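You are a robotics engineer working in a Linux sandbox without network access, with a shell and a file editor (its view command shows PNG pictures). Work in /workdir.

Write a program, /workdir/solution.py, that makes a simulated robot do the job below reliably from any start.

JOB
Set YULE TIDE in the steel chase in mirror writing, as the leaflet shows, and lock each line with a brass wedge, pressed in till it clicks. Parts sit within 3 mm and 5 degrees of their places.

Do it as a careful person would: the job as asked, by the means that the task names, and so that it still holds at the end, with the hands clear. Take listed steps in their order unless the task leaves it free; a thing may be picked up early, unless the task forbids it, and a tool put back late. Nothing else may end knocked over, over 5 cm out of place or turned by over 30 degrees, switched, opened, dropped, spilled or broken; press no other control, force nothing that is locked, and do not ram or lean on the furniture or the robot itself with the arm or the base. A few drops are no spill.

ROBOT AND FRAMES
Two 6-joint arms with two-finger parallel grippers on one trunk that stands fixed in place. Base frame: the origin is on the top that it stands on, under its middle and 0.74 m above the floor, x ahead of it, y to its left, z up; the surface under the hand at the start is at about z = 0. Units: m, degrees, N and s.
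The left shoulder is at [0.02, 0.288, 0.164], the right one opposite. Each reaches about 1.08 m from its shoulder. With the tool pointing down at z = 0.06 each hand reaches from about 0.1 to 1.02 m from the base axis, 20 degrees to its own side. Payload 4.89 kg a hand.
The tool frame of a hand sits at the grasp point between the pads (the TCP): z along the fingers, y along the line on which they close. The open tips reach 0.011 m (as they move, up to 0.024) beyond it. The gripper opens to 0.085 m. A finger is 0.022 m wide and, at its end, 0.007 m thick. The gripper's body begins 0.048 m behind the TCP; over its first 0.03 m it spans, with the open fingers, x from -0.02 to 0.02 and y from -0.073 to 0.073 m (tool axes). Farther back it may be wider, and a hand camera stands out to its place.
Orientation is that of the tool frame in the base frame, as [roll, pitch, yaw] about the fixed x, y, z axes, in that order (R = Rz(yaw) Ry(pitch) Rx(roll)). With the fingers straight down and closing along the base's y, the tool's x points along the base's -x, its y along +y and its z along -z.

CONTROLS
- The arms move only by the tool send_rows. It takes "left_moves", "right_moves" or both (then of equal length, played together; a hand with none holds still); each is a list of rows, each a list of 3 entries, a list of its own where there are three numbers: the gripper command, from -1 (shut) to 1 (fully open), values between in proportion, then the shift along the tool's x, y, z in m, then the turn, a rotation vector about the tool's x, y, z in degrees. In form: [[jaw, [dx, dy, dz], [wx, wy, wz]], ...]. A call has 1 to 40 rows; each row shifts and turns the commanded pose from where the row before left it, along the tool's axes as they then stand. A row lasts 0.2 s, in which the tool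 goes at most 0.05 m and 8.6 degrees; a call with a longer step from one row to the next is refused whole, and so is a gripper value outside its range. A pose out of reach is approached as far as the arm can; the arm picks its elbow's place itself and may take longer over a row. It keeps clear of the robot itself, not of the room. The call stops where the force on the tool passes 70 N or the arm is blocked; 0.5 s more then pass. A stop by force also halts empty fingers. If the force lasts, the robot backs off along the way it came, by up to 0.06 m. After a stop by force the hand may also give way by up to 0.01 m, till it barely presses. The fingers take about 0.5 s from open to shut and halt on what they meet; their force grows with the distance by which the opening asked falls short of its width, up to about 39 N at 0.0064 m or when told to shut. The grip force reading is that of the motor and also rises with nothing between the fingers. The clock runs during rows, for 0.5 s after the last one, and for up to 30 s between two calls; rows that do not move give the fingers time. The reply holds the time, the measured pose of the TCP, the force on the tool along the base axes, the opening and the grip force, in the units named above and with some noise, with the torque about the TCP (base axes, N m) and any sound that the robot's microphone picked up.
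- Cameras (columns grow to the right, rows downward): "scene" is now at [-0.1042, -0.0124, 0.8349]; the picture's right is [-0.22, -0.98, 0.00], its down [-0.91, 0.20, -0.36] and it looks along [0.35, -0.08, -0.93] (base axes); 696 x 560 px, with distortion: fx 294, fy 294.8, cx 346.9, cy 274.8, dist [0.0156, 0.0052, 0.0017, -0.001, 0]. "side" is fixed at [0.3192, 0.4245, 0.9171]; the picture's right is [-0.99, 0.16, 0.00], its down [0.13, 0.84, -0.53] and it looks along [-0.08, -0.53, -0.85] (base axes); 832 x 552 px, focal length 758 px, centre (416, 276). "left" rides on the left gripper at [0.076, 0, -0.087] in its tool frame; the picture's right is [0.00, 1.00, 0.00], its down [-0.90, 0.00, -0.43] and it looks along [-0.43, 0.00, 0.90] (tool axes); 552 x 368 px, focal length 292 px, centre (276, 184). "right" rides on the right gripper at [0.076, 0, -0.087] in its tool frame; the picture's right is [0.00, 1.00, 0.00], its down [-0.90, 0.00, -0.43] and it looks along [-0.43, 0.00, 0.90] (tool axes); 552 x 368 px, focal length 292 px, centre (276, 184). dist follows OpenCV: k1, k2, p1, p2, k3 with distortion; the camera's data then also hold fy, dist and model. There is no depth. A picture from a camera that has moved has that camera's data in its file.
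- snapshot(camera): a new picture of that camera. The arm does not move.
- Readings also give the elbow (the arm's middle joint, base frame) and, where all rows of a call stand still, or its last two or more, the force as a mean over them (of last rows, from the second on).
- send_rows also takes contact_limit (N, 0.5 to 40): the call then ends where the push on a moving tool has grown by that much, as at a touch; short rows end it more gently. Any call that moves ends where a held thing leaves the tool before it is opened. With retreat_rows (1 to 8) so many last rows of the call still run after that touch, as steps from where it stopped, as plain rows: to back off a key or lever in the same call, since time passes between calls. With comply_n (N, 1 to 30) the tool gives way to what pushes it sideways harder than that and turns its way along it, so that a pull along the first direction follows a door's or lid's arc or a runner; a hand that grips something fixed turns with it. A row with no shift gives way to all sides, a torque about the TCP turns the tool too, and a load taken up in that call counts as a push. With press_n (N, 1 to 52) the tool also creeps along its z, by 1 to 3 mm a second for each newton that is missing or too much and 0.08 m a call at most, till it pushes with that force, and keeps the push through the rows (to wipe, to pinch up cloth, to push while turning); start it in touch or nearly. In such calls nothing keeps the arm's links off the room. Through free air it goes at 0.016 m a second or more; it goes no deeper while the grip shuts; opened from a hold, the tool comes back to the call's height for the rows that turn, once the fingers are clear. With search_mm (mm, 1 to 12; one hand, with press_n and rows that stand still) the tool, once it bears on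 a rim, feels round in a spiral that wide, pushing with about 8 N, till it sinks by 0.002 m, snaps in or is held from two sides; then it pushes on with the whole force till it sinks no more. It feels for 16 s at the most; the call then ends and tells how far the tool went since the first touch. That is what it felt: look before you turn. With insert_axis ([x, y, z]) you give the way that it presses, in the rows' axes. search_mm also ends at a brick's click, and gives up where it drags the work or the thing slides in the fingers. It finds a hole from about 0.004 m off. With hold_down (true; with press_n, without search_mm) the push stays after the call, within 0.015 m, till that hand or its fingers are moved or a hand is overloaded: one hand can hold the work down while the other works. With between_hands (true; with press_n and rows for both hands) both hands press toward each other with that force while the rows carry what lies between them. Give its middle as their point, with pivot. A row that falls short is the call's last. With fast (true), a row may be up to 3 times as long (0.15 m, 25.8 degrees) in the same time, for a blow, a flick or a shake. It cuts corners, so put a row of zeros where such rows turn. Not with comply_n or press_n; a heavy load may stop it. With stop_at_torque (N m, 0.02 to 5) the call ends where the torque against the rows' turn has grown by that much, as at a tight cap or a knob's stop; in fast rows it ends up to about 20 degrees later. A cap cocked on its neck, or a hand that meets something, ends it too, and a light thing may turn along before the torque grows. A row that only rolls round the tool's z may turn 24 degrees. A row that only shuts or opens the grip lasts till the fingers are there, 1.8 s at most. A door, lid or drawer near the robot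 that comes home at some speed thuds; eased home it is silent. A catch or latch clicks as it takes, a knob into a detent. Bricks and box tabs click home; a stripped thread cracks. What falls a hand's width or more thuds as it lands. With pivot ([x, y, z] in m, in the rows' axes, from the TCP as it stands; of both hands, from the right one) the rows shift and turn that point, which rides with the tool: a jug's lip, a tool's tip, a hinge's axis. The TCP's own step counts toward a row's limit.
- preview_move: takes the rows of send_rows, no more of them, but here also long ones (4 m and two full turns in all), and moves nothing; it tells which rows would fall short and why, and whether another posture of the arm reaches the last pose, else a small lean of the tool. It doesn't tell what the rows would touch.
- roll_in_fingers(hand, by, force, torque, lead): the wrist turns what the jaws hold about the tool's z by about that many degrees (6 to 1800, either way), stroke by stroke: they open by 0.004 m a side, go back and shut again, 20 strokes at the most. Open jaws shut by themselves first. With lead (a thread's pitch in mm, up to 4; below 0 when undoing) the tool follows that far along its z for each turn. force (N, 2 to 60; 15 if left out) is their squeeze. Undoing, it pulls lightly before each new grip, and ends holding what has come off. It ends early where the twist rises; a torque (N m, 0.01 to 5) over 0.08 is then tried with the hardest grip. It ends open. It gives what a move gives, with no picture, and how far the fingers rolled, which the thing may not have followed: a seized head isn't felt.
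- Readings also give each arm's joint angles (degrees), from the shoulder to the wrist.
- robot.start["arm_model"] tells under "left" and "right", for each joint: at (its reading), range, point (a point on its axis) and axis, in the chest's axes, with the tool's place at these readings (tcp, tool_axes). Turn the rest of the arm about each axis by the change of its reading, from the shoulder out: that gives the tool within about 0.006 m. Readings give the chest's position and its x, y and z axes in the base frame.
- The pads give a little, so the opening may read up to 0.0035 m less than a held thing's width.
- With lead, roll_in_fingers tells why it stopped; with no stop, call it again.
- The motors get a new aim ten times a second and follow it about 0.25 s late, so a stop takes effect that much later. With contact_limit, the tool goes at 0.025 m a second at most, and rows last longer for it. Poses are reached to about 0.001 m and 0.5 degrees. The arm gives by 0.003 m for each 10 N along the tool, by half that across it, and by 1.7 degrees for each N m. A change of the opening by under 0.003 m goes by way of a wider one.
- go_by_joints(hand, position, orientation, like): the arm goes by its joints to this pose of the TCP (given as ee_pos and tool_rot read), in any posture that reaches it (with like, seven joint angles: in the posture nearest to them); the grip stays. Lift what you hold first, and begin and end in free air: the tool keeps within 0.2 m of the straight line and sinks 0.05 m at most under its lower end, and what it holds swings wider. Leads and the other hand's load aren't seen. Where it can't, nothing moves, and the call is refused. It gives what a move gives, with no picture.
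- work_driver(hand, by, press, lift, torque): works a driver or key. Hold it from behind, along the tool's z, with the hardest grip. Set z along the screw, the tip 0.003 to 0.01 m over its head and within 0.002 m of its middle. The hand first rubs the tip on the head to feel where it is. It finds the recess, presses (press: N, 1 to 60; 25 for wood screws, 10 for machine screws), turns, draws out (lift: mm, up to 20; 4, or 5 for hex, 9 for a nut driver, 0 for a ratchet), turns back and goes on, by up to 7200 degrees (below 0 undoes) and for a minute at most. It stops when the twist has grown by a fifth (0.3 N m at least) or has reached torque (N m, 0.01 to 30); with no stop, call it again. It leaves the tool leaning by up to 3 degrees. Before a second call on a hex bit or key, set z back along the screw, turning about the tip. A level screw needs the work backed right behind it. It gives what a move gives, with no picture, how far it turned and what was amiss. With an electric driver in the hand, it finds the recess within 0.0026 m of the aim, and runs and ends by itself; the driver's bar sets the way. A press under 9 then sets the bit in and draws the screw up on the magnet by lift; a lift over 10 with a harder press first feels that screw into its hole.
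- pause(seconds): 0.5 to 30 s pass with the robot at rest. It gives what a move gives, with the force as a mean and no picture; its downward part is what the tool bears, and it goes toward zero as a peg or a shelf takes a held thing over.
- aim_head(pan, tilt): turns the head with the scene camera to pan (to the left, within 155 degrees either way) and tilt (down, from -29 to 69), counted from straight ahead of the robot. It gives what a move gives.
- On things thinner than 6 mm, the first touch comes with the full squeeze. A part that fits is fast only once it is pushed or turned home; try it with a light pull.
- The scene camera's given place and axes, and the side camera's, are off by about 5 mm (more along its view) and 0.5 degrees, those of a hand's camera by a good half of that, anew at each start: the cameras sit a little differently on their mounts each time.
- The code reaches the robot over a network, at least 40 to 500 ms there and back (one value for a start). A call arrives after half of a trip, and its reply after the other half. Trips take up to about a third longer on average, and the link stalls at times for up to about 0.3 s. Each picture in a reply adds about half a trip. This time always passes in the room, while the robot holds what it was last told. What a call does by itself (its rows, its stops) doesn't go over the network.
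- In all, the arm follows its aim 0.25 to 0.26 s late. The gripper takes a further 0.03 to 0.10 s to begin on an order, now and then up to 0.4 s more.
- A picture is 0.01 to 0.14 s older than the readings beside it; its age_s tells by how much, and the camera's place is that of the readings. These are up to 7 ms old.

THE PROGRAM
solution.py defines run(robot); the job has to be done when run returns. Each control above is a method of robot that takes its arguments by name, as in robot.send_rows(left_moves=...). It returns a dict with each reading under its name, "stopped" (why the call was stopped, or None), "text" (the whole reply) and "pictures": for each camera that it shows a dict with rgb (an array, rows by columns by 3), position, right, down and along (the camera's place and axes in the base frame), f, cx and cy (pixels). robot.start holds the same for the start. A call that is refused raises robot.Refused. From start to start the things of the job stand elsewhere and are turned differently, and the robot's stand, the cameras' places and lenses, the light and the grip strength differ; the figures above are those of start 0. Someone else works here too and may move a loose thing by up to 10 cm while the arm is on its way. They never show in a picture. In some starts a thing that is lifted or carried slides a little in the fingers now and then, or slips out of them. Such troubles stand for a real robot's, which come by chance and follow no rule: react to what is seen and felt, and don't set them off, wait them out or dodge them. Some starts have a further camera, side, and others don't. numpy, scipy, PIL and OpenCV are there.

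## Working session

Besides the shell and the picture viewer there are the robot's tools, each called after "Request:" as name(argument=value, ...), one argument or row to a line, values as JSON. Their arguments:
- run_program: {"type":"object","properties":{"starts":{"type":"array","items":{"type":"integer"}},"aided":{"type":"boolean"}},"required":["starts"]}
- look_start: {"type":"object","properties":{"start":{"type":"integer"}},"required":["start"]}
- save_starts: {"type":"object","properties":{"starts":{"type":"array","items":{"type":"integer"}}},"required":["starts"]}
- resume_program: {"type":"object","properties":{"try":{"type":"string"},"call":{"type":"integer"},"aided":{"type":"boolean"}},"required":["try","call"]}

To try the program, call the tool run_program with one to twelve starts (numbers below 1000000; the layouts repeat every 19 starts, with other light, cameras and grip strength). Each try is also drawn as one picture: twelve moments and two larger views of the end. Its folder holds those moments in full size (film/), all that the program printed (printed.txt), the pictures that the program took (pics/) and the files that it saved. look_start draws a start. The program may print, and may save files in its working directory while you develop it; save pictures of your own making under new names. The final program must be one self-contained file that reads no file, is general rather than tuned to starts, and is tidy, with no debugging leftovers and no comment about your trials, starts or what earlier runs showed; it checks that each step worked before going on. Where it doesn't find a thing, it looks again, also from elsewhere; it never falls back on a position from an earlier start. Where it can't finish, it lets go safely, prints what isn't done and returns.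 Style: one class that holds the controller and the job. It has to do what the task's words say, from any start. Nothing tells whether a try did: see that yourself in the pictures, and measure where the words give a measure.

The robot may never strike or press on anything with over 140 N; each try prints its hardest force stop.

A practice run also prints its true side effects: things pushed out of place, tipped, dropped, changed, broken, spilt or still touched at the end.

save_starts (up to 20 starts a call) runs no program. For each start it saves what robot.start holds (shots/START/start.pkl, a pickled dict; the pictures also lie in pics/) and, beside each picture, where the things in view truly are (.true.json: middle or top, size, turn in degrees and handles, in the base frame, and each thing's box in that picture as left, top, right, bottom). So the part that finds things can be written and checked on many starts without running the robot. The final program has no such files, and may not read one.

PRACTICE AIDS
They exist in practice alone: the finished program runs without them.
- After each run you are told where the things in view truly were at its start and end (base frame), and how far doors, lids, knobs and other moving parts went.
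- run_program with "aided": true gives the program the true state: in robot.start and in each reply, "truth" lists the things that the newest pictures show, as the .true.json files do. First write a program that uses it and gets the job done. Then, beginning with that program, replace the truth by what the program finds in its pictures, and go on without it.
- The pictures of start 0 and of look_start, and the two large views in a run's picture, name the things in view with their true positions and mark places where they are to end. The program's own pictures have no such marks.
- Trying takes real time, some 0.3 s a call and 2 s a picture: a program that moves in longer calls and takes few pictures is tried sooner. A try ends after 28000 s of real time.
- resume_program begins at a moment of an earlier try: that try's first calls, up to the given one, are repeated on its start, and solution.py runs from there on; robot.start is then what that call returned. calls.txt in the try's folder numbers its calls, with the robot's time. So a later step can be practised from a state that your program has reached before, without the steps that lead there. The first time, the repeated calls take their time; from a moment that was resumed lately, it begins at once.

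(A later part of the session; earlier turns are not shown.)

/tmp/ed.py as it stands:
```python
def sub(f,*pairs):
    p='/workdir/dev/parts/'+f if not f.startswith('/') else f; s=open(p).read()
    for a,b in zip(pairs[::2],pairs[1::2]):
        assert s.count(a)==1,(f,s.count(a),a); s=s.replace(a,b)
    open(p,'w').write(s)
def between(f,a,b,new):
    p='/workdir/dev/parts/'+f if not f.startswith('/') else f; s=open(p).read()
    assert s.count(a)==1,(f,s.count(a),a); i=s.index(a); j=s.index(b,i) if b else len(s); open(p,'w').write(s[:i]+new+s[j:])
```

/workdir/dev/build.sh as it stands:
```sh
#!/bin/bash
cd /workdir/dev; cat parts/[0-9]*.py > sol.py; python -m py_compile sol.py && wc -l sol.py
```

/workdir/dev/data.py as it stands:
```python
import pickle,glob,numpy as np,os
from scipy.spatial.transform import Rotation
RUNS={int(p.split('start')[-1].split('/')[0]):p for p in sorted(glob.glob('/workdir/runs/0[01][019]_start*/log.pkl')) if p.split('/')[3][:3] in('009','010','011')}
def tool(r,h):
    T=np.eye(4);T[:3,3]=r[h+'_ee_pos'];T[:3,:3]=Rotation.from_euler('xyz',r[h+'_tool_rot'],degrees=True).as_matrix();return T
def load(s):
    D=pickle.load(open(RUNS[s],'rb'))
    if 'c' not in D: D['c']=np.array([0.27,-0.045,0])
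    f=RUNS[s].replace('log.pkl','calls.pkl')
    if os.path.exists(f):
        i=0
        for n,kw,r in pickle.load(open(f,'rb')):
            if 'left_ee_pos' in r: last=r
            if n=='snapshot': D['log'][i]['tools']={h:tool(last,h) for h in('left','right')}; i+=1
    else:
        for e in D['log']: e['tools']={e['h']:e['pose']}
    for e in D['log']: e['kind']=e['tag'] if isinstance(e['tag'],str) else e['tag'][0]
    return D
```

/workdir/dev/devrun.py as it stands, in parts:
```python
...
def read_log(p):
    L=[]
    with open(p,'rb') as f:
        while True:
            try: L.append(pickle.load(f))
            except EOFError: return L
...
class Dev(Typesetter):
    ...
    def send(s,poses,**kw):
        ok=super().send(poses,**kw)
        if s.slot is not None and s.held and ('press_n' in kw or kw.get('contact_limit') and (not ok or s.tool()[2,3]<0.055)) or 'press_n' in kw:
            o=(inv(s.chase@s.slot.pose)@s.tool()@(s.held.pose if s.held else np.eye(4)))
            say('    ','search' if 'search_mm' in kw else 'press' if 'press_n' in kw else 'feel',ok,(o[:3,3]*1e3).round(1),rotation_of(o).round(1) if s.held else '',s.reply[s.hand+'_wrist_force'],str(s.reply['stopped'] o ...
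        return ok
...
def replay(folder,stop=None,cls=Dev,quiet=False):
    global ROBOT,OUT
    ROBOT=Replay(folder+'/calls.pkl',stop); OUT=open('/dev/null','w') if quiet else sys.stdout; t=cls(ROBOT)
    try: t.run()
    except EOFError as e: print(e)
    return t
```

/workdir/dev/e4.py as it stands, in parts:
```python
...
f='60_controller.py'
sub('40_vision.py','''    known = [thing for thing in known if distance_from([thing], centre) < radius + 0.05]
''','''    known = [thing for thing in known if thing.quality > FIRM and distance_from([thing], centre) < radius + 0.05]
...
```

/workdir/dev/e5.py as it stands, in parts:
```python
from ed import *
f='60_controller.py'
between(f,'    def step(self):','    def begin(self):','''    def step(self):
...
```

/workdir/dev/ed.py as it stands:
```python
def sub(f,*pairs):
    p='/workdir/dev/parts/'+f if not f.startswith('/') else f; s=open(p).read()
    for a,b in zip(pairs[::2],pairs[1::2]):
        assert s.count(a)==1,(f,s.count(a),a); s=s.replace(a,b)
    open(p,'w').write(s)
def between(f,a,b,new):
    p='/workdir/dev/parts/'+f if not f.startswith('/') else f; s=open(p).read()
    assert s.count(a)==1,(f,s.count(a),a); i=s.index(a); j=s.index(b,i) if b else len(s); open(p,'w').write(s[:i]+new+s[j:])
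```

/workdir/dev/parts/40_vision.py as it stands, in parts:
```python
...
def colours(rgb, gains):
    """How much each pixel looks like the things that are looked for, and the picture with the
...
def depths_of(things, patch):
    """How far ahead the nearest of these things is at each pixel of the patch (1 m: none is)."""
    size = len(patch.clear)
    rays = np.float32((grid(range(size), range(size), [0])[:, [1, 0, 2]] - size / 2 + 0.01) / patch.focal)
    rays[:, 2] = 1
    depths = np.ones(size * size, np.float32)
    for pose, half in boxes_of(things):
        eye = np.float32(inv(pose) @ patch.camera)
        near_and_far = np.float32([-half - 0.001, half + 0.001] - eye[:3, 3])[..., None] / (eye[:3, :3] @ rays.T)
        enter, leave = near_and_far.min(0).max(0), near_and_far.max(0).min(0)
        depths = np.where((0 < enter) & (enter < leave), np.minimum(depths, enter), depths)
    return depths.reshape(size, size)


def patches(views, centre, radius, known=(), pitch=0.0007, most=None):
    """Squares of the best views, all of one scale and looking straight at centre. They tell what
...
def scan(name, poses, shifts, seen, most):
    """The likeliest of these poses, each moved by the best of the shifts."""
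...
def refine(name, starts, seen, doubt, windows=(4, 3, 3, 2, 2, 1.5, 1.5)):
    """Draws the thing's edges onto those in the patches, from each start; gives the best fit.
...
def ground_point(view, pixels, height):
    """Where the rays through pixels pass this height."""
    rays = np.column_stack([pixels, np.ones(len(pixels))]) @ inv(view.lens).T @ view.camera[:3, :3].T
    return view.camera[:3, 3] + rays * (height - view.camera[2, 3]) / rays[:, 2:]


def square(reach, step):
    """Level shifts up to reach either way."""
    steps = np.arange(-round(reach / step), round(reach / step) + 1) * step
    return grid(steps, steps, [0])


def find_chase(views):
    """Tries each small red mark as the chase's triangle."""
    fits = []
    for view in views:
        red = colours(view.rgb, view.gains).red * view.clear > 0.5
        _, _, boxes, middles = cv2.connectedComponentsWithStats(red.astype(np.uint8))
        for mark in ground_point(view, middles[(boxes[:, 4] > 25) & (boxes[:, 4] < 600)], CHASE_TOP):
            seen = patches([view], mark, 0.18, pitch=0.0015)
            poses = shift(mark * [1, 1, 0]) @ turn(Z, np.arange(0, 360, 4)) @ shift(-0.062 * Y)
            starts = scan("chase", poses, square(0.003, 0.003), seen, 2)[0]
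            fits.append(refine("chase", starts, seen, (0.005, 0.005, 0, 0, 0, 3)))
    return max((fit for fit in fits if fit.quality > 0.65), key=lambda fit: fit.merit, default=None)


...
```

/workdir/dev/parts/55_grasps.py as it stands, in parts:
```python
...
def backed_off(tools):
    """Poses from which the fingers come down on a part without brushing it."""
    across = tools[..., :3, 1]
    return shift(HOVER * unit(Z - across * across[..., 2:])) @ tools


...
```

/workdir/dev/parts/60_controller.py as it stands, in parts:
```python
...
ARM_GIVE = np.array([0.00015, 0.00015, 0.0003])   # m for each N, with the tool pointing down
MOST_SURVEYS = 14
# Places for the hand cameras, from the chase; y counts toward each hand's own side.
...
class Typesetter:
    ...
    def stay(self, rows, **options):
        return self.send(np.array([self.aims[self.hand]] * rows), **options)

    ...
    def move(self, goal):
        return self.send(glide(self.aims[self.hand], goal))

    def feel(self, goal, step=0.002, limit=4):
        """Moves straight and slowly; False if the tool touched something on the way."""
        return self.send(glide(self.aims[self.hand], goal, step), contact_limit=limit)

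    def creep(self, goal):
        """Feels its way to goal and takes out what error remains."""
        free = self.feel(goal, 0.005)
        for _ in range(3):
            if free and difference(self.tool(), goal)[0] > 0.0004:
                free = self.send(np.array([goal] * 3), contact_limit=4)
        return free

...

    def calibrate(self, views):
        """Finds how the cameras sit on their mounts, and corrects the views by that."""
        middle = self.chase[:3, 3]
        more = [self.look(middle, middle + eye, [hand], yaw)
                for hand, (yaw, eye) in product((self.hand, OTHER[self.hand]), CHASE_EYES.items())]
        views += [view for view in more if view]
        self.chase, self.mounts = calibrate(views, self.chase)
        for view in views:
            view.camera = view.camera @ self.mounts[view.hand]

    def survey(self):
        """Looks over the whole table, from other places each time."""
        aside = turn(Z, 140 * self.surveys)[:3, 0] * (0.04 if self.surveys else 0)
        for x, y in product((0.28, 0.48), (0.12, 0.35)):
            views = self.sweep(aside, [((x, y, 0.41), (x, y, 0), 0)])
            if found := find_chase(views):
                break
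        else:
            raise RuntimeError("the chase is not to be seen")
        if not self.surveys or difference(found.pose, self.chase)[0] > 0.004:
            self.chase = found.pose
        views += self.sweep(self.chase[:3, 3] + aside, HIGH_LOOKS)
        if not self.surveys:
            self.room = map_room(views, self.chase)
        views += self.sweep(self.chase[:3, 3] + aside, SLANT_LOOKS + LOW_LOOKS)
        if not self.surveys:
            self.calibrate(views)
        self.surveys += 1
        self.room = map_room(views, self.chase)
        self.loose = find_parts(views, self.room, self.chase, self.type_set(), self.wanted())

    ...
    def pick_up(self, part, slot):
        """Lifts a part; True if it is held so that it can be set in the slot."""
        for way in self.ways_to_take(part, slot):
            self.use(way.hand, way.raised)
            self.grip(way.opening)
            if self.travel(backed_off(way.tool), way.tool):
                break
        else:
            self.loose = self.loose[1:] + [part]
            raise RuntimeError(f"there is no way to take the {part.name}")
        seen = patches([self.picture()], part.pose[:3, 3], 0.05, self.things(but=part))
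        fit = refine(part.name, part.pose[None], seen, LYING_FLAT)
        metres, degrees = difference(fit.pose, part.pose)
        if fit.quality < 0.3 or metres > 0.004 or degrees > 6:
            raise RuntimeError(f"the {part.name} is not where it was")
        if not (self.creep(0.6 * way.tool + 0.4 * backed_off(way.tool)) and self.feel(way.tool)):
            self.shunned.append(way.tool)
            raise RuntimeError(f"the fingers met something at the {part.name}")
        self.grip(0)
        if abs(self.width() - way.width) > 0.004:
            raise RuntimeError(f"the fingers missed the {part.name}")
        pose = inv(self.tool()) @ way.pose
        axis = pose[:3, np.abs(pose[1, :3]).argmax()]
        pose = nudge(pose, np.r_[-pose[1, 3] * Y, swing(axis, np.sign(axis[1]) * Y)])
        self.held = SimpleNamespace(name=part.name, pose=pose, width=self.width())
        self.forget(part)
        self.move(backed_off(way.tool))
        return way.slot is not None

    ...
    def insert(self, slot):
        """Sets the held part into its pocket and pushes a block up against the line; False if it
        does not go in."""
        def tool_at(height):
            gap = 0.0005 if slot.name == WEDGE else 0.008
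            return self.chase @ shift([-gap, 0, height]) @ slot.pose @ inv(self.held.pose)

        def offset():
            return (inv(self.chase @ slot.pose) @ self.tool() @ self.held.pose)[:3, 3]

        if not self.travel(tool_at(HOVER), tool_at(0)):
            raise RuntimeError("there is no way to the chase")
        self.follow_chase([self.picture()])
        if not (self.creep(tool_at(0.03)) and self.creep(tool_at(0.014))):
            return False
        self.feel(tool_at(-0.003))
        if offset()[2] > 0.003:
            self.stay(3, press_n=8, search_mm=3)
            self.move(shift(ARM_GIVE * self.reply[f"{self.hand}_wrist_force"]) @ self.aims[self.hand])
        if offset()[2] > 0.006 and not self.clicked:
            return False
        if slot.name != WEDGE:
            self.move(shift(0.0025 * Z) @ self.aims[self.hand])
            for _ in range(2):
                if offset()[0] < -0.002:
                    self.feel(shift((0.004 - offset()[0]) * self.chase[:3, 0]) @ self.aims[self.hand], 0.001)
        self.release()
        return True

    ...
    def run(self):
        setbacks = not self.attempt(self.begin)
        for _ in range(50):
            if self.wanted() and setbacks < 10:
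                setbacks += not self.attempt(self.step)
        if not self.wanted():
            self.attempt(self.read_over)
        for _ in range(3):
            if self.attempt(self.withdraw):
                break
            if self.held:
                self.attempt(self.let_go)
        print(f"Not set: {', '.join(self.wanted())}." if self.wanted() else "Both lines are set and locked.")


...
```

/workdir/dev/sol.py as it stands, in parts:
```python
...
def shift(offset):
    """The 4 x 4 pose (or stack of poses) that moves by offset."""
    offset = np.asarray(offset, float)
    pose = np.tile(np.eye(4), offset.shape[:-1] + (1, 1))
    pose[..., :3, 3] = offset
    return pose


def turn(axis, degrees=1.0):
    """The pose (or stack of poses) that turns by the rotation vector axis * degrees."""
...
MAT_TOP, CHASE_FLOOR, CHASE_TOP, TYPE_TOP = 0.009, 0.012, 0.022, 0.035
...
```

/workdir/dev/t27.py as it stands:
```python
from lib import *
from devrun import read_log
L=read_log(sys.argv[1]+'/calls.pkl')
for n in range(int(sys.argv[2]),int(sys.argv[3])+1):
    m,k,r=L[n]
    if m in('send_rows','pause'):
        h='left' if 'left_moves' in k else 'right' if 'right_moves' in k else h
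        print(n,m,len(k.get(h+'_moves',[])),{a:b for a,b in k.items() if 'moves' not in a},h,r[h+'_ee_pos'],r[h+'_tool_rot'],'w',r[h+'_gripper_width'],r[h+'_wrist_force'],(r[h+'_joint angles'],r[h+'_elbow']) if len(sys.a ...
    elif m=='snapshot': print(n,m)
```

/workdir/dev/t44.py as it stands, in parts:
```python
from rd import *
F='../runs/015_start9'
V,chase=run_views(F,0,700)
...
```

```bash
cd /workdir; grep -E "INSERT|follow_chase|feel|search|press" runs/017_start4/trace.txt | cut -c1-120 | head -120
```

```text
[154] INSERT Y left clock 235
[158]     follow_chase chase q0.87 d [-0.8 -0.1  0. ] [ 0.  0. -0.] 
[167]      feel False [-8.5  0.7  8.7] [ 0.2 -0.3 -0.1] [0.5, 1.1, 0.0] 
[168]      search False [-10.    1.2  -0.2] [-0.6 -0.1  0.3] [-0.7, 0.8, 2.4] stopped in row 3 (left hand): it sank and 
[171]      feel False [0.4 1.3 3.2] [-0.6 -0.1  0.3] [0.2, 0.3, 0.4] 
[180]     follow_chase chase q0.99 d [0.3 1.1 0. ] [0. 0. 0.] 
[203] INSERT U left clock 326
[207]     follow_chase chase q0.89 d [0.7 0.1 0. ] [0.  0.  0.1] 
[215]      feel False [-7.5  0.6  8.4] [ 0.  -0.1  0.1] [0.2, -0.4, -0.2] 
[216]      search False [-7.8  1.2 -0.6] [ 0.5 -0.1 -0.5] [0.0, 0.9, 0.7] stopped in row 3 (left hand): it sank and bear
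[219]      feel False [0.3 1.2 2.1] [ 0.5 -0.1 -0.4] [-0.1, 0.8, -0.2] 
[226]     follow_chase chase q1.06 d [-0.2  0.   0. ] [ 0.   0.  -0.1] 
[247] INSERT L left clock 391
[252]     follow_chase chase q1.04 d [0.1 0.1 0. ] [0. 0. 0.] 
[260]      feel False [-7.6 -0.4 10. ] [-0.3  0.  -0.1] [0.4, 0.5, 1.4] 
[261]      search False [-7.8  0.6 -0.1] [0.1 0.1 0.3] [0.4, -0.6, 1.6] stopped in row 3 (left hand): it sank and bears 
[264]      feel False [-1.4  0.6  3.3] [-0.   0.1  0.3] [-1.0, 1.2, -0.8] 
[273]     follow_chase chase q0.98 d [0.3 1.1 0. ] [ 0.  0. -0.] 
[296] INSERT E left clock 481
[300]     follow_chase chase q1.03 d [0.3 0.  0. ] [0.  0.  0.1] 
[307]      feel False [-8.6  0.5 -0.2] [0.1 0.  0.3] [-0.2, -0.5, 0.3] 
[309]      feel False [0.9 0.6 2.6] [ 0.1  0.  -0.2] [-0.3, 2.5, -0.3] 
[318]     follow_chase chase q1.01 d [0.6 0.9 0. ] [0. 0. 0.] 
[347] INSERT wedge left clock 569
[351]     follow_chase chase q1.02 d [0.4 0.1 0. ] [ 0.  0. -0.] 
[358]      feel False [-0.9  0.   5.9] [ 0.4  0.1 -0.1] [3.2, -0.7, -1.2] 
[359]      search False [0.1 1.  0.7] [-0.6  0.9  0.7] [1.4, 2.2, -0.1] stopped in row 3 (left hand): it sank and bears 
[371]      press True [-6.   0.4 33.5]  [-2.6, 3.4, 14.3] 
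[404] INSERT T left clock 666
[408]     follow_chase chase q0.91 d [-0.6 -0.3  0. ] [0.  0.  0.1] 
[417]      feel False [-7.4  0.6 11.4] [0.1 0.4 0. ] [0.8, -0.2, 0.2] 
[418]      search False [-8.6  1.3  2.8] [-0.6 -0.   0.1] [-1.4, 0.4, 1.8] stopped in row 3 (left hand): it sank and bea
[421]      feel False [-0.5  1.1  5.6] [-0.8  0.3  0.1] [0.0, 0.3, -0.4] 
[434]     follow_chase chase q1.09 d [-0.4  0.3  0. ] [0.  0.  0.1] 
[492] INSERT I left clock 831
[496]     follow_chase chase q1.01 d [-0.4  0.1  0. ] [0.  0.  0.2] 
[505]      feel False [-7.6  0.7 -0. ] [ 0.1  0.2 -0.4] [0.7, 0.7, 0.7] 
[507]      feel False [-6.3  0.6  2.7] [ 0.2  0.1 -0.4] [2.6, 0.2, 0.2] 
[508]      feel False [-4.1  0.7  2.4] [ 0.1  0.1 -0.4] [1.0, -0.1, -0.2] 
[515]     follow_chase chase q1.02 d [-0.6  0.1  0. ] [0.  0.  0.2] 
[521]     follow_chase chase q0.99 d [-0.   0.4  0. ] [0.  0.  0.2] 
[525]     follow_chase chase q1.01 d [0.  0.3 0. ] [0.  0.  0.1] 
[529]     follow_chase chase q0.99 d [0.3 0.  0. ] [0.  0.  0.2] 
[550] INSERT I right clock 920
[554]     follow_chase chase q1.00 d [0.8 0.9 0. ] [ 0.  0. -0.] 
[562]      feel False [-8.7  0.   8.9] [-0.1  0.1 -0.2] [0.5, -0.1, 0.0] 
[563]      search False [-8.4  0.4 -0.2] [-0.1 -0.4  0.1] [-0.6, -0.4, 1.4] stopped in row 3 (right hand): it sank and b
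[566]      feel False [1.5 0.2 2.9] [-0.1 -0.3  0. ] [1.6, 1.8, -0.4] 
[575]     follow_chase chase q1.03 d [ 0.2 -0.4  0. ] [0. 0. 0.] 
[605] INSERT D left clock 1005
[611]     follow_chase chase q1.05 d [-0.4 -0.3  0. ] [ 0.  0. -0.] 
[620]      feel False [-7.6  0.5  6.6] [ 0.   0.1 -0.1] [-0.6, -0.5, 0.4] 
[621]      search True [-6.8 -0.7 -2.3] [ 0.2 -0.1 -0.5] [4.7, -3.0, 7.7] 
[624]      feel False [-0.1 -0.6 -0. ] [0.7 0.2 0.2] [3.4, 1.7, 0.6] 
[631]     follow_chase chase q0.98 d [-0.7 -1.   0. ] [0.  0.  0.1] 
[656] INSERT E left clock 1102
[660]     follow_chase chase q0.92 d [-0.3 -1.2  0. ] [ 0.   0.  -0.2] 
[669]      feel False [-8.  -0.5 11.4] [-0.2  0.3  0. ] [0.8, 0.5, -0.3] 
[670]      search True [-10.6  -1.2   2.2] [-0.8  0.2  1.1] [4.2, -0.7, 7.3] 
[673]      feel False [-6.3 -0.9  3.1] [-0.8  0.4  1. ] [0.5, -1.4, -0.4] 
[674]      feel False [-6.1 -0.9  3. ] [-0.8  0.5  1. ] [0.9, -0.2, 0.0] 
[681]     follow_chase chase q1.02 d [-0.8 -1.7  0. ] [0.  0.  0.1] 
[687]     follow_chase chase q0.99 d [-0.4 -1.4  0. ] [0.  0.  0.1] 
[691]     follow_chase chase q1.02 d [-0.3 -1.4  0. ] [0.  0.  0.1] 
[694]     follow_chase chase q0.91 d [-0.1 -1.4  0. ] [0.  0.  0.2] 
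[721] INSERT E left clock 1219
[724]     follow_chase chase q0.87 d [ 0.  -1.9  0. ] [ 0.   0.  -0.2] 
[731]      feel False [-8.3  0.4  9.8] [-0.2  0.1 -0.1] [-0.1, 0.4, 0.4] 
[732]      search False [-8.5 -0.6 -0.3] [-0.4  0.3  0.4] [-0.6, 1.1, 1.0] stopped in row 3 (left hand): it sank and bea
[735]      feel False [ 1.4 -0.9  2.1] [-0.4  0.3  0.4] [0.3, 2.1, -0.2] 
[742]     follow_chase chase q1.01 d [-0.4 -1.8  0. ] [0.  0.  0.2] 
```

```bash
cd /workdir/dev; cat > t46.py <<'E'
from lib import *
from devrun import read_log
import re
for F in sys.argv[1:]:
    L=read_log(F+'/calls.pkl')
    for n,(m,k,r) in enumerate(L):
        if 'search_mm' in k:
            h='left' if 'left_moves' in k else 'right'; p=L[n-1][2]
            txt=[l for l in r['text'].split('\n') if not re.match(r'(left|right|clock|chest|head)',l)]
            print(F[8:],n,'dt %.1f'%(r['clock']-p['clock']),(np.subtract(r[h+'_ee_pos'],p[h+'_ee_pos'])*1e3).round(1),r[h+'_wrist_force'],' '.join(txt)[:260] if not r['stopped'] or 'sank and' not in r['stopped'] else 'sank')
E
python t46.py ../runs/017_start{4,16,0,9} ../runs/015_start{14,15} | cut -c1-330; grep -c "search True" ../runs/01[57]_*/trace.txt | tr '\n' ' ' | sed 's#../runs/##g; s#/trace.txt##g'; cat ../runs/01[57]_*/trace.txt | grep -c "  search "; cat ../runs/01[57]_*/trace.txt | grep -c "INSERT"
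```

```text
017_start4 168 dt 6.0 [ 0.8  1.4 -8.9] [-0.7, 0.8, 2.4] sank
017_start4 216 dt 3.6 [ 0.4  0.3 -9. ] [0.0, 0.9, 0.7] sank
017_start4 261 dt 2.9 [  0.9   0.2 -10.1] [0.4, -0.6, 1.6] sank
017_start4 359 dt 7.5 [ 1.3 -1.4 -5.1] [1.4, 2.2, -0.1] sank
017_start4 418 dt 6.0 [ 1.   1.4 -8.6] [-1.4, 0.4, 1.8] sank
017_start4 563 dt 3.4 [ 0.4 -0.1 -9.1] [-0.6, -0.4, 1.4] sank
017_start4 621 dt 18.0 [-1.3 -0.7 -8.9] [4.7, -3.0, 7.7] the left tool went since the first touch: [-0.0012, -0.0013, -0.0008]
017_start4 670 dt 18.0 [-0.5  2.7 -9.2] [4.2, -0.7, 7.3] the left tool went since the first touch: [-0.0003, 0.0027, -0.0006]
017_start4 732 dt 3.9 [ -1.    0.2 -10.1] [-0.6, 1.1, 1.0] sank
017_start16 172 dt 17.7 [-0.5  5.8 -4.2] [-3.1, 0.6, 1.0] the left tool went since the first touch: [-0.0007, 0.0071, 0.0]
017_start16 329 dt 2.6 [-0.1  0.3 -9. ] [-0.6, -0.2, 2.0] sank
017_start16 705 dt 4.1 [-0.8 -2.7 -9.9] [-0.5, -0.5, -1.2] sank
017_start16 784 dt 17.3 [ 1.   4.3 -3.1] [-3.9, 1.2, 2.6] the left tool went since the first touch: [0.0013, 0.0041, -0.0011]
017_start16 826 dt 7.0 [ 0.5 -2.1 -9.6] [2.4, 0.2, 0.2] sank
017_start16 884 dt 3.3 [ 1.   0.8 -9.4] [0.4, -0.1, -0.5] sank
017_start0 694 dt 2.4 [-0.3 -0.6 -5. ] [0.8, -0.2, 0.2] sank
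017_start0 1004 dt 6.0 [ 0.3  0.5 -8.2] [-1.8, 0.6, 0.7] sank
017_start0 1322 dt 4.2 [ -0.3  -3.2 -10.2] [-0.5, -1.0, 0.7] sank
017_start9 214 dt 3.0 [-0.4 -0.6 -9.1] [-0.5, 0.2, 0.4] sank
017_start9 339 dt 3.1 [ 0.4 -0.5 -8.8] [0.5, 0.0, 2.3] sank
017_start9 527 dt 5.3 [-0.7 -1.  -8.9] [2.0, -0.2, 1.4] sank
017_start9 753 dt 2.7 [ 0.1 -1.5 -6.9] [0.4, 0.3, 0.3] sank
015_start14 166 dt 5.2 [ 0.5 -0.3 -8.5] [-2.0, -0.6, 2.7] sank
015_start14 240 dt 6.5 [ 0.4  0.5 -9.1] [-0.3, 0.5, 0.9] sank
015_start14 451 dt 3.1 [ 1.2 -1.1 -9.8] [-0.4, 0.6, 1.6] sank
015_start14 545 dt 3.2 [ 1.  -0.1 -9.9] [0.6, 0.1, 1.2] sank
015_start14 621 dt 5.6 [ 0.5  1.8 -9. ] [-0.5, 0.0, 0.7] sank
015_start14 666 dt 18.0 [ 0.8  1.6 -9.6] [-10.0, -5.2, 8.7] the left tool went since the first touch: [0.0008, 0.0021, -0.0009]
015_start14 725 dt 3.8 [  1.6  -0.6 -10. ] [-0.3, 0.1, 0.7] sank
015_start14 771 dt 3.9 [ 0.9  0.2 -9.5] [0.5, -0.1, 1.4] sank
015_start14 844 dt 2.9 [ 1.  -0.6 -5.8] [-0.9, -0.2, -0.6] sank
015_start15 279 dt 5.9 [ 0.9  1.7 -9.2] [-1.2, 0.3, 0.8] sank
015_start15 324 dt 16.9 [ 0.3 -4.9 -0.6] [-5.6, 1.6, 8.6] the right tool went since the first touch: [0.0004, -0.0052, -0.0003]
015_start15 430 dt 2.2 [-0.2 -0.7 -4.6] [-0.6, -0.3, 0.0] sank
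015_start15 482 dt 5.8 [ 0.8  0.1 -8.3] [-1.0, -0.5, 1.4] sank
015_start15 584 dt 17.3 [ 0.3 -1.3 -3.8] [1.8, -2.4, 7.7] the right tool went since the first touch: [0.0, -0.0012, 0.0]
015_start15 673 dt 3.5 [-0.2 -2.5 -9.9] [0.2, 0.4, 0.6] sank
015_start0:0 015_start1:0 015_start10:0 015_start12:1 015_start14:1 015_start15:2 015_start16:0 015_start17:0 015_start18:0 015_start2:0 015_start7:0 015_start9:1 017_start0:0 017_start11:0 017_start13:1 017_start16:2 017_start18:0 017_start2:0 017_start3:0 017_start4:2 017_start5:1 017_start6:0 017_start8:1 017_start9:0 121
224
```

```bash
cd /workdir/dev; python t27.py ../runs/017_start13 548 565 | cut -c1-230; grep -n "preview" ../runs/017_start*/trace.txt | cut -c1-200; grep -c "\^" ../runs/017_start*/trace.txt | tr '\n' ' ' | sed 's#../runs/##g; s#/trace.txt##g'
```

```text
548 send_rows 8 {'contact_limit': 4} right [0.2036, -0.2234, 0.0628] [-179.3, -16.7, 178.6] w 0.0562 [0.6, -0.9, -0.7]  
549 send_rows 3 {'contact_limit': 4} right [0.2032, -0.2255, 0.0618] [-179.3, -16.7, 178.6] w 0.0562 [-0.6, 0.3, -0.5]  
550 send_rows 3 {'contact_limit': 4} right [0.205, -0.2261, 0.0632] [-179.3, -16.7, 178.1] w 0.0562 [-0.1, -0.2, -0.7]  
551 send_rows 3 {'contact_limit': 4} right [0.2041, -0.2253, 0.0614] [-179.3, -16.7, 178.0] w 0.0562 [-0.5, 0.2, 0.2]  
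552 send_rows 14 {'contact_limit': 4} right [0.2049, -0.226, 0.0343] [-179.3, -16.7, 178.6] w 0.0562 [-0.2, 0.6, 1.0]  
553 send_rows 1 {} right [0.2048, -0.2259, 0.0344] [-179.3, -16.7, 178.6] w 0.0421 [0.8, 0.0, 0.2]  
554 send_rows 3 {} right [0.2037, -0.2251, 0.1064] [-179.3, -16.7, 178.6] w 0.0421 [-0.5, -0.7, -0.3]  
556 send_rows 5 {} right [0.2615, -0.2948, 0.1043] [179.8, -50.1, 179.9] w 0.0421 [0.1, -0.4, 0.4]  
557 send_rows 11 {'contact_limit': 4} right [0.2592, -0.2942, 0.0547] [179.8, -50.1, 179.9] w 0.0421 [0.3, 0.2, 0.4]  stopped in row 11 (right hand): the force on the tool change
558 send_rows 2 {} right [0.2592, -0.2951, 0.1101] [179.8, -50.1, 179.9] w 0.0421 [-0.4, -0.5, 0.1]  
560 send_rows 3 {} right [0.3341, -0.3282, 0.1072] [-179.5, -50.0, 179.7] w 0.0421 [0.7, -0.4, -0.5]  
561 send_rows 11 {'contact_limit': 4} right [0.3318, -0.3309, 0.0503] [-179.5, -50.0, 179.7] w 0.0421 [0.0, -0.6, -0.9]  
562 send_rows 18 {'contact_limit': 3} right [0.3314, -0.3294, 0.0357] [-179.4, -50.0, 179.7] w 0.0421 [0.9, 0.6, 0.4]  stopped in row 18 (right hand): the force on the tool change
563 send_rows 1 {} right [0.3314, -0.3295, 0.0357] [179.8, -50.0, -179.7] w 0.0528 [0.8, -0.5, 0.2]  
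564 send_rows 3 {} right [0.3326, -0.3309, 0.1058] [179.8, -49.8, -179.7] w 0.0528 [-0.3, 0.3, 0.6]  
565 send_rows 1 {} right [0.3326, -0.3308, 0.1054] [179.8, -50.0, -179.7] w 0.0849 [-0.5, -0.4, -0.4]  
../runs/017_start11/trace.txt:19:[320] preview: right hand would fall short: row 5, 6, 7, 8, 9, 10, 11 (row 5: the arm would meet the robot's body; short by 0.008 m and 6.0 degrees; another posture 
../runs/017_start11/trace.txt:20:[321] preview: right hand would fall short: row 6, 7, 8, 9, 10, 11, 12 (row 6: the arm would meet the robot's body; short by 0.009 m and 7.0 degrees; another posture
../runs/017_start11/trace.txt:21:[322] preview: right hand would fall short: row 10, 11, 12, 13, 14, 15, 16, 17 (row 10: the arm would meet the robot's body; short by 0.01 m and 7.0 degrees; another
../runs/017_start11/trace.txt:22:[323] preview: right hand would fall short: row 18, 19, 20, 21 (row 18: the arm would meet the robot's body; short by 0.017 m and 0.0 degrees; another posture of the
../runs/017_start8/trace.txt:43:[326] preview: right hand would fall short: row 5, 6, 7, 8, 9, 10, 11, 20, 21 (row 5: the arm would meet the robot's body; short by 0.001 m and 4.0 degrees; another 
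../runs/017_start8/trace.txt:44:[327] preview: right hand would fall short: row 22, 23 (row 22: the arm would meet the robot's body; short by 0.003 m and 0.0 degrees; another posture of the arm rea
../runs/017_start8/trace.txt:45:[328] preview: right hand would fall short: row 24, 25 (row 24: the arm would meet the robot's body; short by 0.009 m and 0.0 degrees; another posture of the arm rea
../runs/017_start8/trace.txt:46:[329] preview: right hand would fall short: row 17 (row 17: the arm would meet the robot's body; short by 0.062 m and 0.0 degrees; another posture of the arm reaches
017_start0:6 017_start11:2 017_start13:14 017_start16:2 017_start18:0 017_start2:1 017_start3:1 017_start4:1 017_start5:1 017_start6:1 017_start8:1 017_start9:3 
```

```bash
cd /workdir/dev; python - <<'E'
from ed import *
sub('40_vision.py','/ (eye[:3, :3] @ rays.T)','/ (eye[:3, :3] @ rays.T + 1e-9)')
between('40_vision.py','def find_chase(views):','def calibrate(','''def find_chase(views, last_seen):
    """Tries the place where the chase was last seen, and each small red mark as its triangle."""
    fits, doubt = [], (0.005, 0.005, 0, 0, 0, 3)
    for view in views:
        if last_seen is not None:
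            fits.append(refine("chase", last_seen[None], patches([view], last_seen[:3, 3], 0.18, pitch=0.0015), doubt))
        red = colours(view.rgb, view.gains).red * view.clear > 0.5
        _, _, boxes, middles = cv2.connectedComponentsWithStats(red.astype(np.uint8))
        for mark in ground_point(view, middles[(boxes[:, 4] > 25) & (boxes[:, 4] < 600)], CHASE_TOP):
            seen = patches([view], mark, 0.18, pitch=0.0015)
            poses = shift(mark * [1, 1, 0]) @ turn(Z, np.arange(0, 360, 4)) @ shift(-0.062 * Y)
            fits.append(refine("chase", scan("chase", poses, square(0.003, 0.003), seen, 2)[0], seen, doubt))
    return max((fit for fit in fits if fit.quality > 0.65), key=lambda fit: fit.merit, default=None)


''')
f='60_controller.py'
sub(f,'find_chase(views)','find_chase(views, self.chase)',
'''        if not (self.creep(0.6 * way.tool + 0.4 * backed_off(way.tool)) and self.feel(way.tool)):
            self.shunned.append(way.tool)
            raise''','''        reached = self.creep(0.6 * way.tool + 0.4 * backed_off(way.tool)) and self.feel(way.tool)
        if not reached or not way.slot:
            self.shunned.append(way.tool)
        if not reached:
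            raise''',
'''        if offset()[2] > 0.003:
            self.stay(3, press_n=8, search_mm=3)
            self.move(shift(ARM_GIVE * self.reply[f"{self.hand}_wrist_force"]) @ self.aims[self.hand])
''','''        for search in ({}, {"search_mm": 3}):
            if offset()[2] > 0.0055:
                self.stay(3, press_n=8, **search)
                self.move(shift(ARM_GIVE * self.reply[f"{self.hand}_wrist_force"]) @ self.aims[self.hand])
''','''            for _ in range(2):
                if offset()[0]''','''            for _ in range(4):
                if offset()[0]''')
E
./build.sh; grep -n "" ../runs/017_start18/trace.txt | cut -c1-200 | head -30; grep -B1 -A6 "SETBACK" ../runs/017_start0/trace.txt | cut -c1-200 | head -70
```

```text
1471 sol.py
1:[101]     look from [ 0.12 -0.    0.29] -> None
2:[134] SURVEY 1 cpu 24 chase [ 0.269  -0.0953] -90.02 V(399,-325 t0 q0.94) D(308,33 t0 q0.83) E(402,-182 t0 q0.87) Y(433,-72 t0 q0.89) F(319,-246 t0 q0.90) P(229,55 t0 q0.76) E(413,175 t0 q0.71) T(21
3:[142]   identify 2 Y t0 q0.95 sure [ 0.433 -0.073  0.02 ] {} | true Y t0 err [-1.4 -0.6 -0.5] dyaw 0.3
4:[142]   way Y right c3.2 SET lean0 ax1 sp14
5:[147]     pick_up Y q1.01 d [-0.3  0.   0. ] [0. 0. 0.] 
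6:[154] stopped: stopped in row 3 (right hand): the held thing left the tool; the commanded pose is now the measured one
7:[154] SETBACK the Y slipped out of the fingers
8:[227]     look from [0.57 0.4  0.37] -> [0.52 0.36 0.41]
9:[243]     look from [0.09 0.02 0.29] -> None
10:[247] SURVEY 2 cpu 26 chase [ 0.269  -0.0953] -90.02 V(399,-326 t0 q0.96) D(308,33 t0 q0.82) E(402,-182 t0 q0.82) F(319,-246 t0 q0.87) P(228,55 t0 q0.79) E(413,175 t0 q0.68) T(211,-399 t22 q0.81) I
11:[257]   identify 2 U t90 q0.77 unsure [ 0.425 -0.05   0.024] {'T': 0.99, 'Y': 0.92, 'D': 0.87} | true Y t90 err [-0.3 -0.6 -0.5] dyaw -22.5
12:[261]   identify 3 Y t90 q0.80 sure [ 0.424 -0.05   0.025] {'U': 0.93, 'T': 0.82} | true Y t90 err [-0.6 -0.5  0. ] dyaw -22.2
13:[265]   identify 4 Y t90 q0.88 sure [ 0.424 -0.05   0.025] {'U': 0.81} | true Y t90 err [-0.8 -0.7  0. ] dyaw -22.1
14:[265]   way Y right c11.5 shift lean40 ax1 sp14
15:[270]     pick_up Y q0.78 d [0.  0.  1.1] [-0.5  0.   0. ] 
16:[275] SETBACK the fingers missed the Y
17:[288]   identify 2 I t180 q0.15 unsure [ 0.434 -0.035  0.02 ] {} | true Y t90 err [12.6 75.7 -4.5] dyaw 51.5
18:[383] SURVEY 3 cpu 26 chase [ 0.269  -0.0953] -90.02 V(399,-326 t0 q0.94) E(402,-182 t0 q0.86) D(308,33 t0 q0.76) F(319,-246 t0 q0.82) E(413,176 t0 q0.76) P(229,55 t0 q0.74) T(211,-399 t22 q0.82) U
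19:[393]   identify 2 U t90 q0.82 unsure [ 0.422 -0.114  0.024] {'Y': 0.97, 'T': 0.97, 'D': 0.91} | true Y t90 err [ 1.  -3.4 -0.5] dyaw -16.8
20:[397]   identify 3 Y t90 q0.85 unsure [ 0.42  -0.112  0.025] {'T': 0.88, 'D': 0.97, 'U': 0.97} | true Y t90 err [-0.5 -0.9  0. ] dyaw -16.5
21:[401]   identify 4 Y t90 q0.84 unsure [ 0.42  -0.112  0.025] {'T': 0.88, 'U': 0.99} | true Y t90 err [-0.6 -0.7  0. ] dyaw -16.3
22:[405]   identify 5 Y t90 q0.90 sure [ 0.42  -0.112  0.025] {'U': 0.9, 'T': 0.84} | true Y t90 err [-0.7 -0.9  0. ] dyaw -16.5
23:[405]   way Y right c11.6 shift lean40 ax1 sp14
24:[410]     pick_up Y q0.78 d [ 0.  -0.2  1.1] [-0.4  0.   0. ] 
25:[423] LAID Y [0.396 0.03  0.02 ] t0 lean50
26:[434]   identify 2 Y t0 q1.01 sure [0.396 0.03  0.02 ] {} | true Y t0 err [-0.5  0.1 -0.5] dyaw 0.4
27:[434]   way Y left c1.0 SET lean0 ax1 sp14
28:[439]     pick_up Y q0.92 d [ 1.4 -0.2  0. ] [ 0.   0.  -0.1] 
29:[446] INSERT Y left clock 714
30:[448] stopped: stopped in row 24 (left hand): the held thing left the tool; the commanded pose is now the measured one
[367] stopped: stopped in row 10 (left hand): the held thing left the tool; the commanded pose is now the measured one
[367] SETBACK the wedge slipped out of the fingers
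[410]     look from [0.57 0.45 0.37] -> [0.53 0.41 0.41]
[471] SURVEY 2 cpu 22 chase [ 0.2696 -0.0437] -90.10 D(398,89 t0 q0.84) V(399,-274 t0 q0.87) P(230,107 t0 q0.88) T(419,-106 t0 q0.84) E(78,113 t0 q0.75) F(319,-193 t0 q0.79) wedge(237,-411 t0 q0.81) w
[479]   identify 2 wedge t153 q0.73 sure [ 0.251 -0.091  0.029] {} | true wedge t153 err [-1.   1.8 -1.5] dyaw -0.1
[485]   identify 3 wedge t153 q0.66 sure [ 0.251 -0.091  0.029] {} | true wedge t153 err [-0.7  1.7 -0.5] dyaw 0.2
[489]   identify 4 wedge t153 q0.67 sure [ 0.252 -0.091  0.03 ] {} | true wedge t153 err [ 0.2  1.5 -0.1] dyaw -0.3
[495]   identify 5 wedge t153 q0.71 sure [ 0.252 -0.091  0.03 ] {} | true wedge t153 err [-0.2  1.6 -0.3] dyaw -0.4
--
[554] stopped: stopped in row 1 (right hand): the held thing left the tool; the commanded pose is now the measured one
[554] SETBACK the wedge slipped out of the fingers
[651] SURVEY 3 cpu 21 chase [ 0.2696 -0.0437] -90.10 D(398,90 t0 q0.86) V(399,-274 t0 q0.88) T(419,-105 t0 q0.87) F(319,-193 t0 q0.81) P(230,107 t0 q0.78) E(78,113 t0 q0.70) wedge(237,-411 t0 q0.78) I
[661]   identify 2 wedge t0 q0.95 sure [ 0.238 -0.41   0.01 ] {} | true wedge t0 err [-1.3  1.7 -0.5] dyaw -0.3
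[661]   way wedge left^ c8.3 SET lean0 ax1 sp14
[673]     pick_up wedge q0.75 d [ 1.3 -1.9  0. ] [ 0.   0.  -0.1] 
[680] INSERT wedge left clock 1144
[684]     follow_chase chase q0.96 d [ 1.  -0.3  0. ] [ 0.   0.  -0.1] 
--
[821]     pick_up D q0.91 d [-0.3  0.1  0. ] [0.  0.  0.4] 
[824] SETBACK the fingers missed the D
[835]   identify 2 D t90 q0.14 unsure [0.411 0.11  0.03 ] {} | true D t0 err [ 10.4 -49.1   9. ] dyaw 21.9
[871]     look from [0.42 0.53 0.37] -> None
[926] SURVEY 4 cpu 18 chase [ 0.2696 -0.0437] -90.10 D(401,160 t0 q0.87) V(399,-274 t0 q0.86) F(318,-193 t0 q0.85) P(229,107 t0 q0.78) E(78,113 t0 q0.75) wedge(244,-238 t90 q0.59)
[936]   identify 2 D t0 q0.88 sure [0.401 0.16  0.02 ] {} | true D t0 err [ 0.3  0.5 -0.5] dyaw -0.9
[936]   way D left c0.4 SET lean0 ax1 sp14
[941]     pick_up D q0.91 d [-0.2  0.3  0. ] [0.  0.  0.4] 
--
[1051]     pick_up wedge q0.51 d [ 0.  -0.3 -0.7] [-0.1  0.  -0. ] 
[1055] SETBACK the wedge slipped out of the fingers
[1159] SURVEY 5 cpu 15 chase [ 0.2696 -0.0437] -90.10 V(399,-273 t0 q0.85) P(230,107 t0 q0.87) F(319,-193 t0 q0.81) wedge(243,-238 t90 q0.52)
[1168]   identify 2 wedge t90 q0.69 sure [ 0.243 -0.237  0.017] {} | true wedge t90 err [-0.7  1.7  0. ] dyaw -0.7
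[1172]   identify 3 wedge t90 q0.74 sure [ 0.243 -0.237  0.017] {} | true wedge t90 err [-0.6  1.6  0. ] dyaw -0.7
[1177]   identify 4 wedge t90 q0.72 sure [ 0.243 -0.237  0.017] {} | true wedge t90 err [-0.7  1.6  0. ] dyaw -0.5
[1181]   identify 5 wedge t90 q0.75 sure [ 0.243 -0.237  0.017] {} | true wedge t90 err [-0.7  1.7  0. ] dyaw -0.5
[1181]   way wedge left^ c19.4 shift lean30 ax1 sp14
```

```bash
cd /workdir/dev; python - <<'E'
from ed import *
f='60_controller.py'
sub(f,'MOST_SURVEYS = 14','MOST_STEPS, MOST_SETBACKS, MOST_SURVEYS = 70, 16, 20','range(50)','range(MOST_STEPS)','setbacks < 10','setbacks < MOST_SETBACKS')
E
./build.sh
```

```text
1471 sol.py
```

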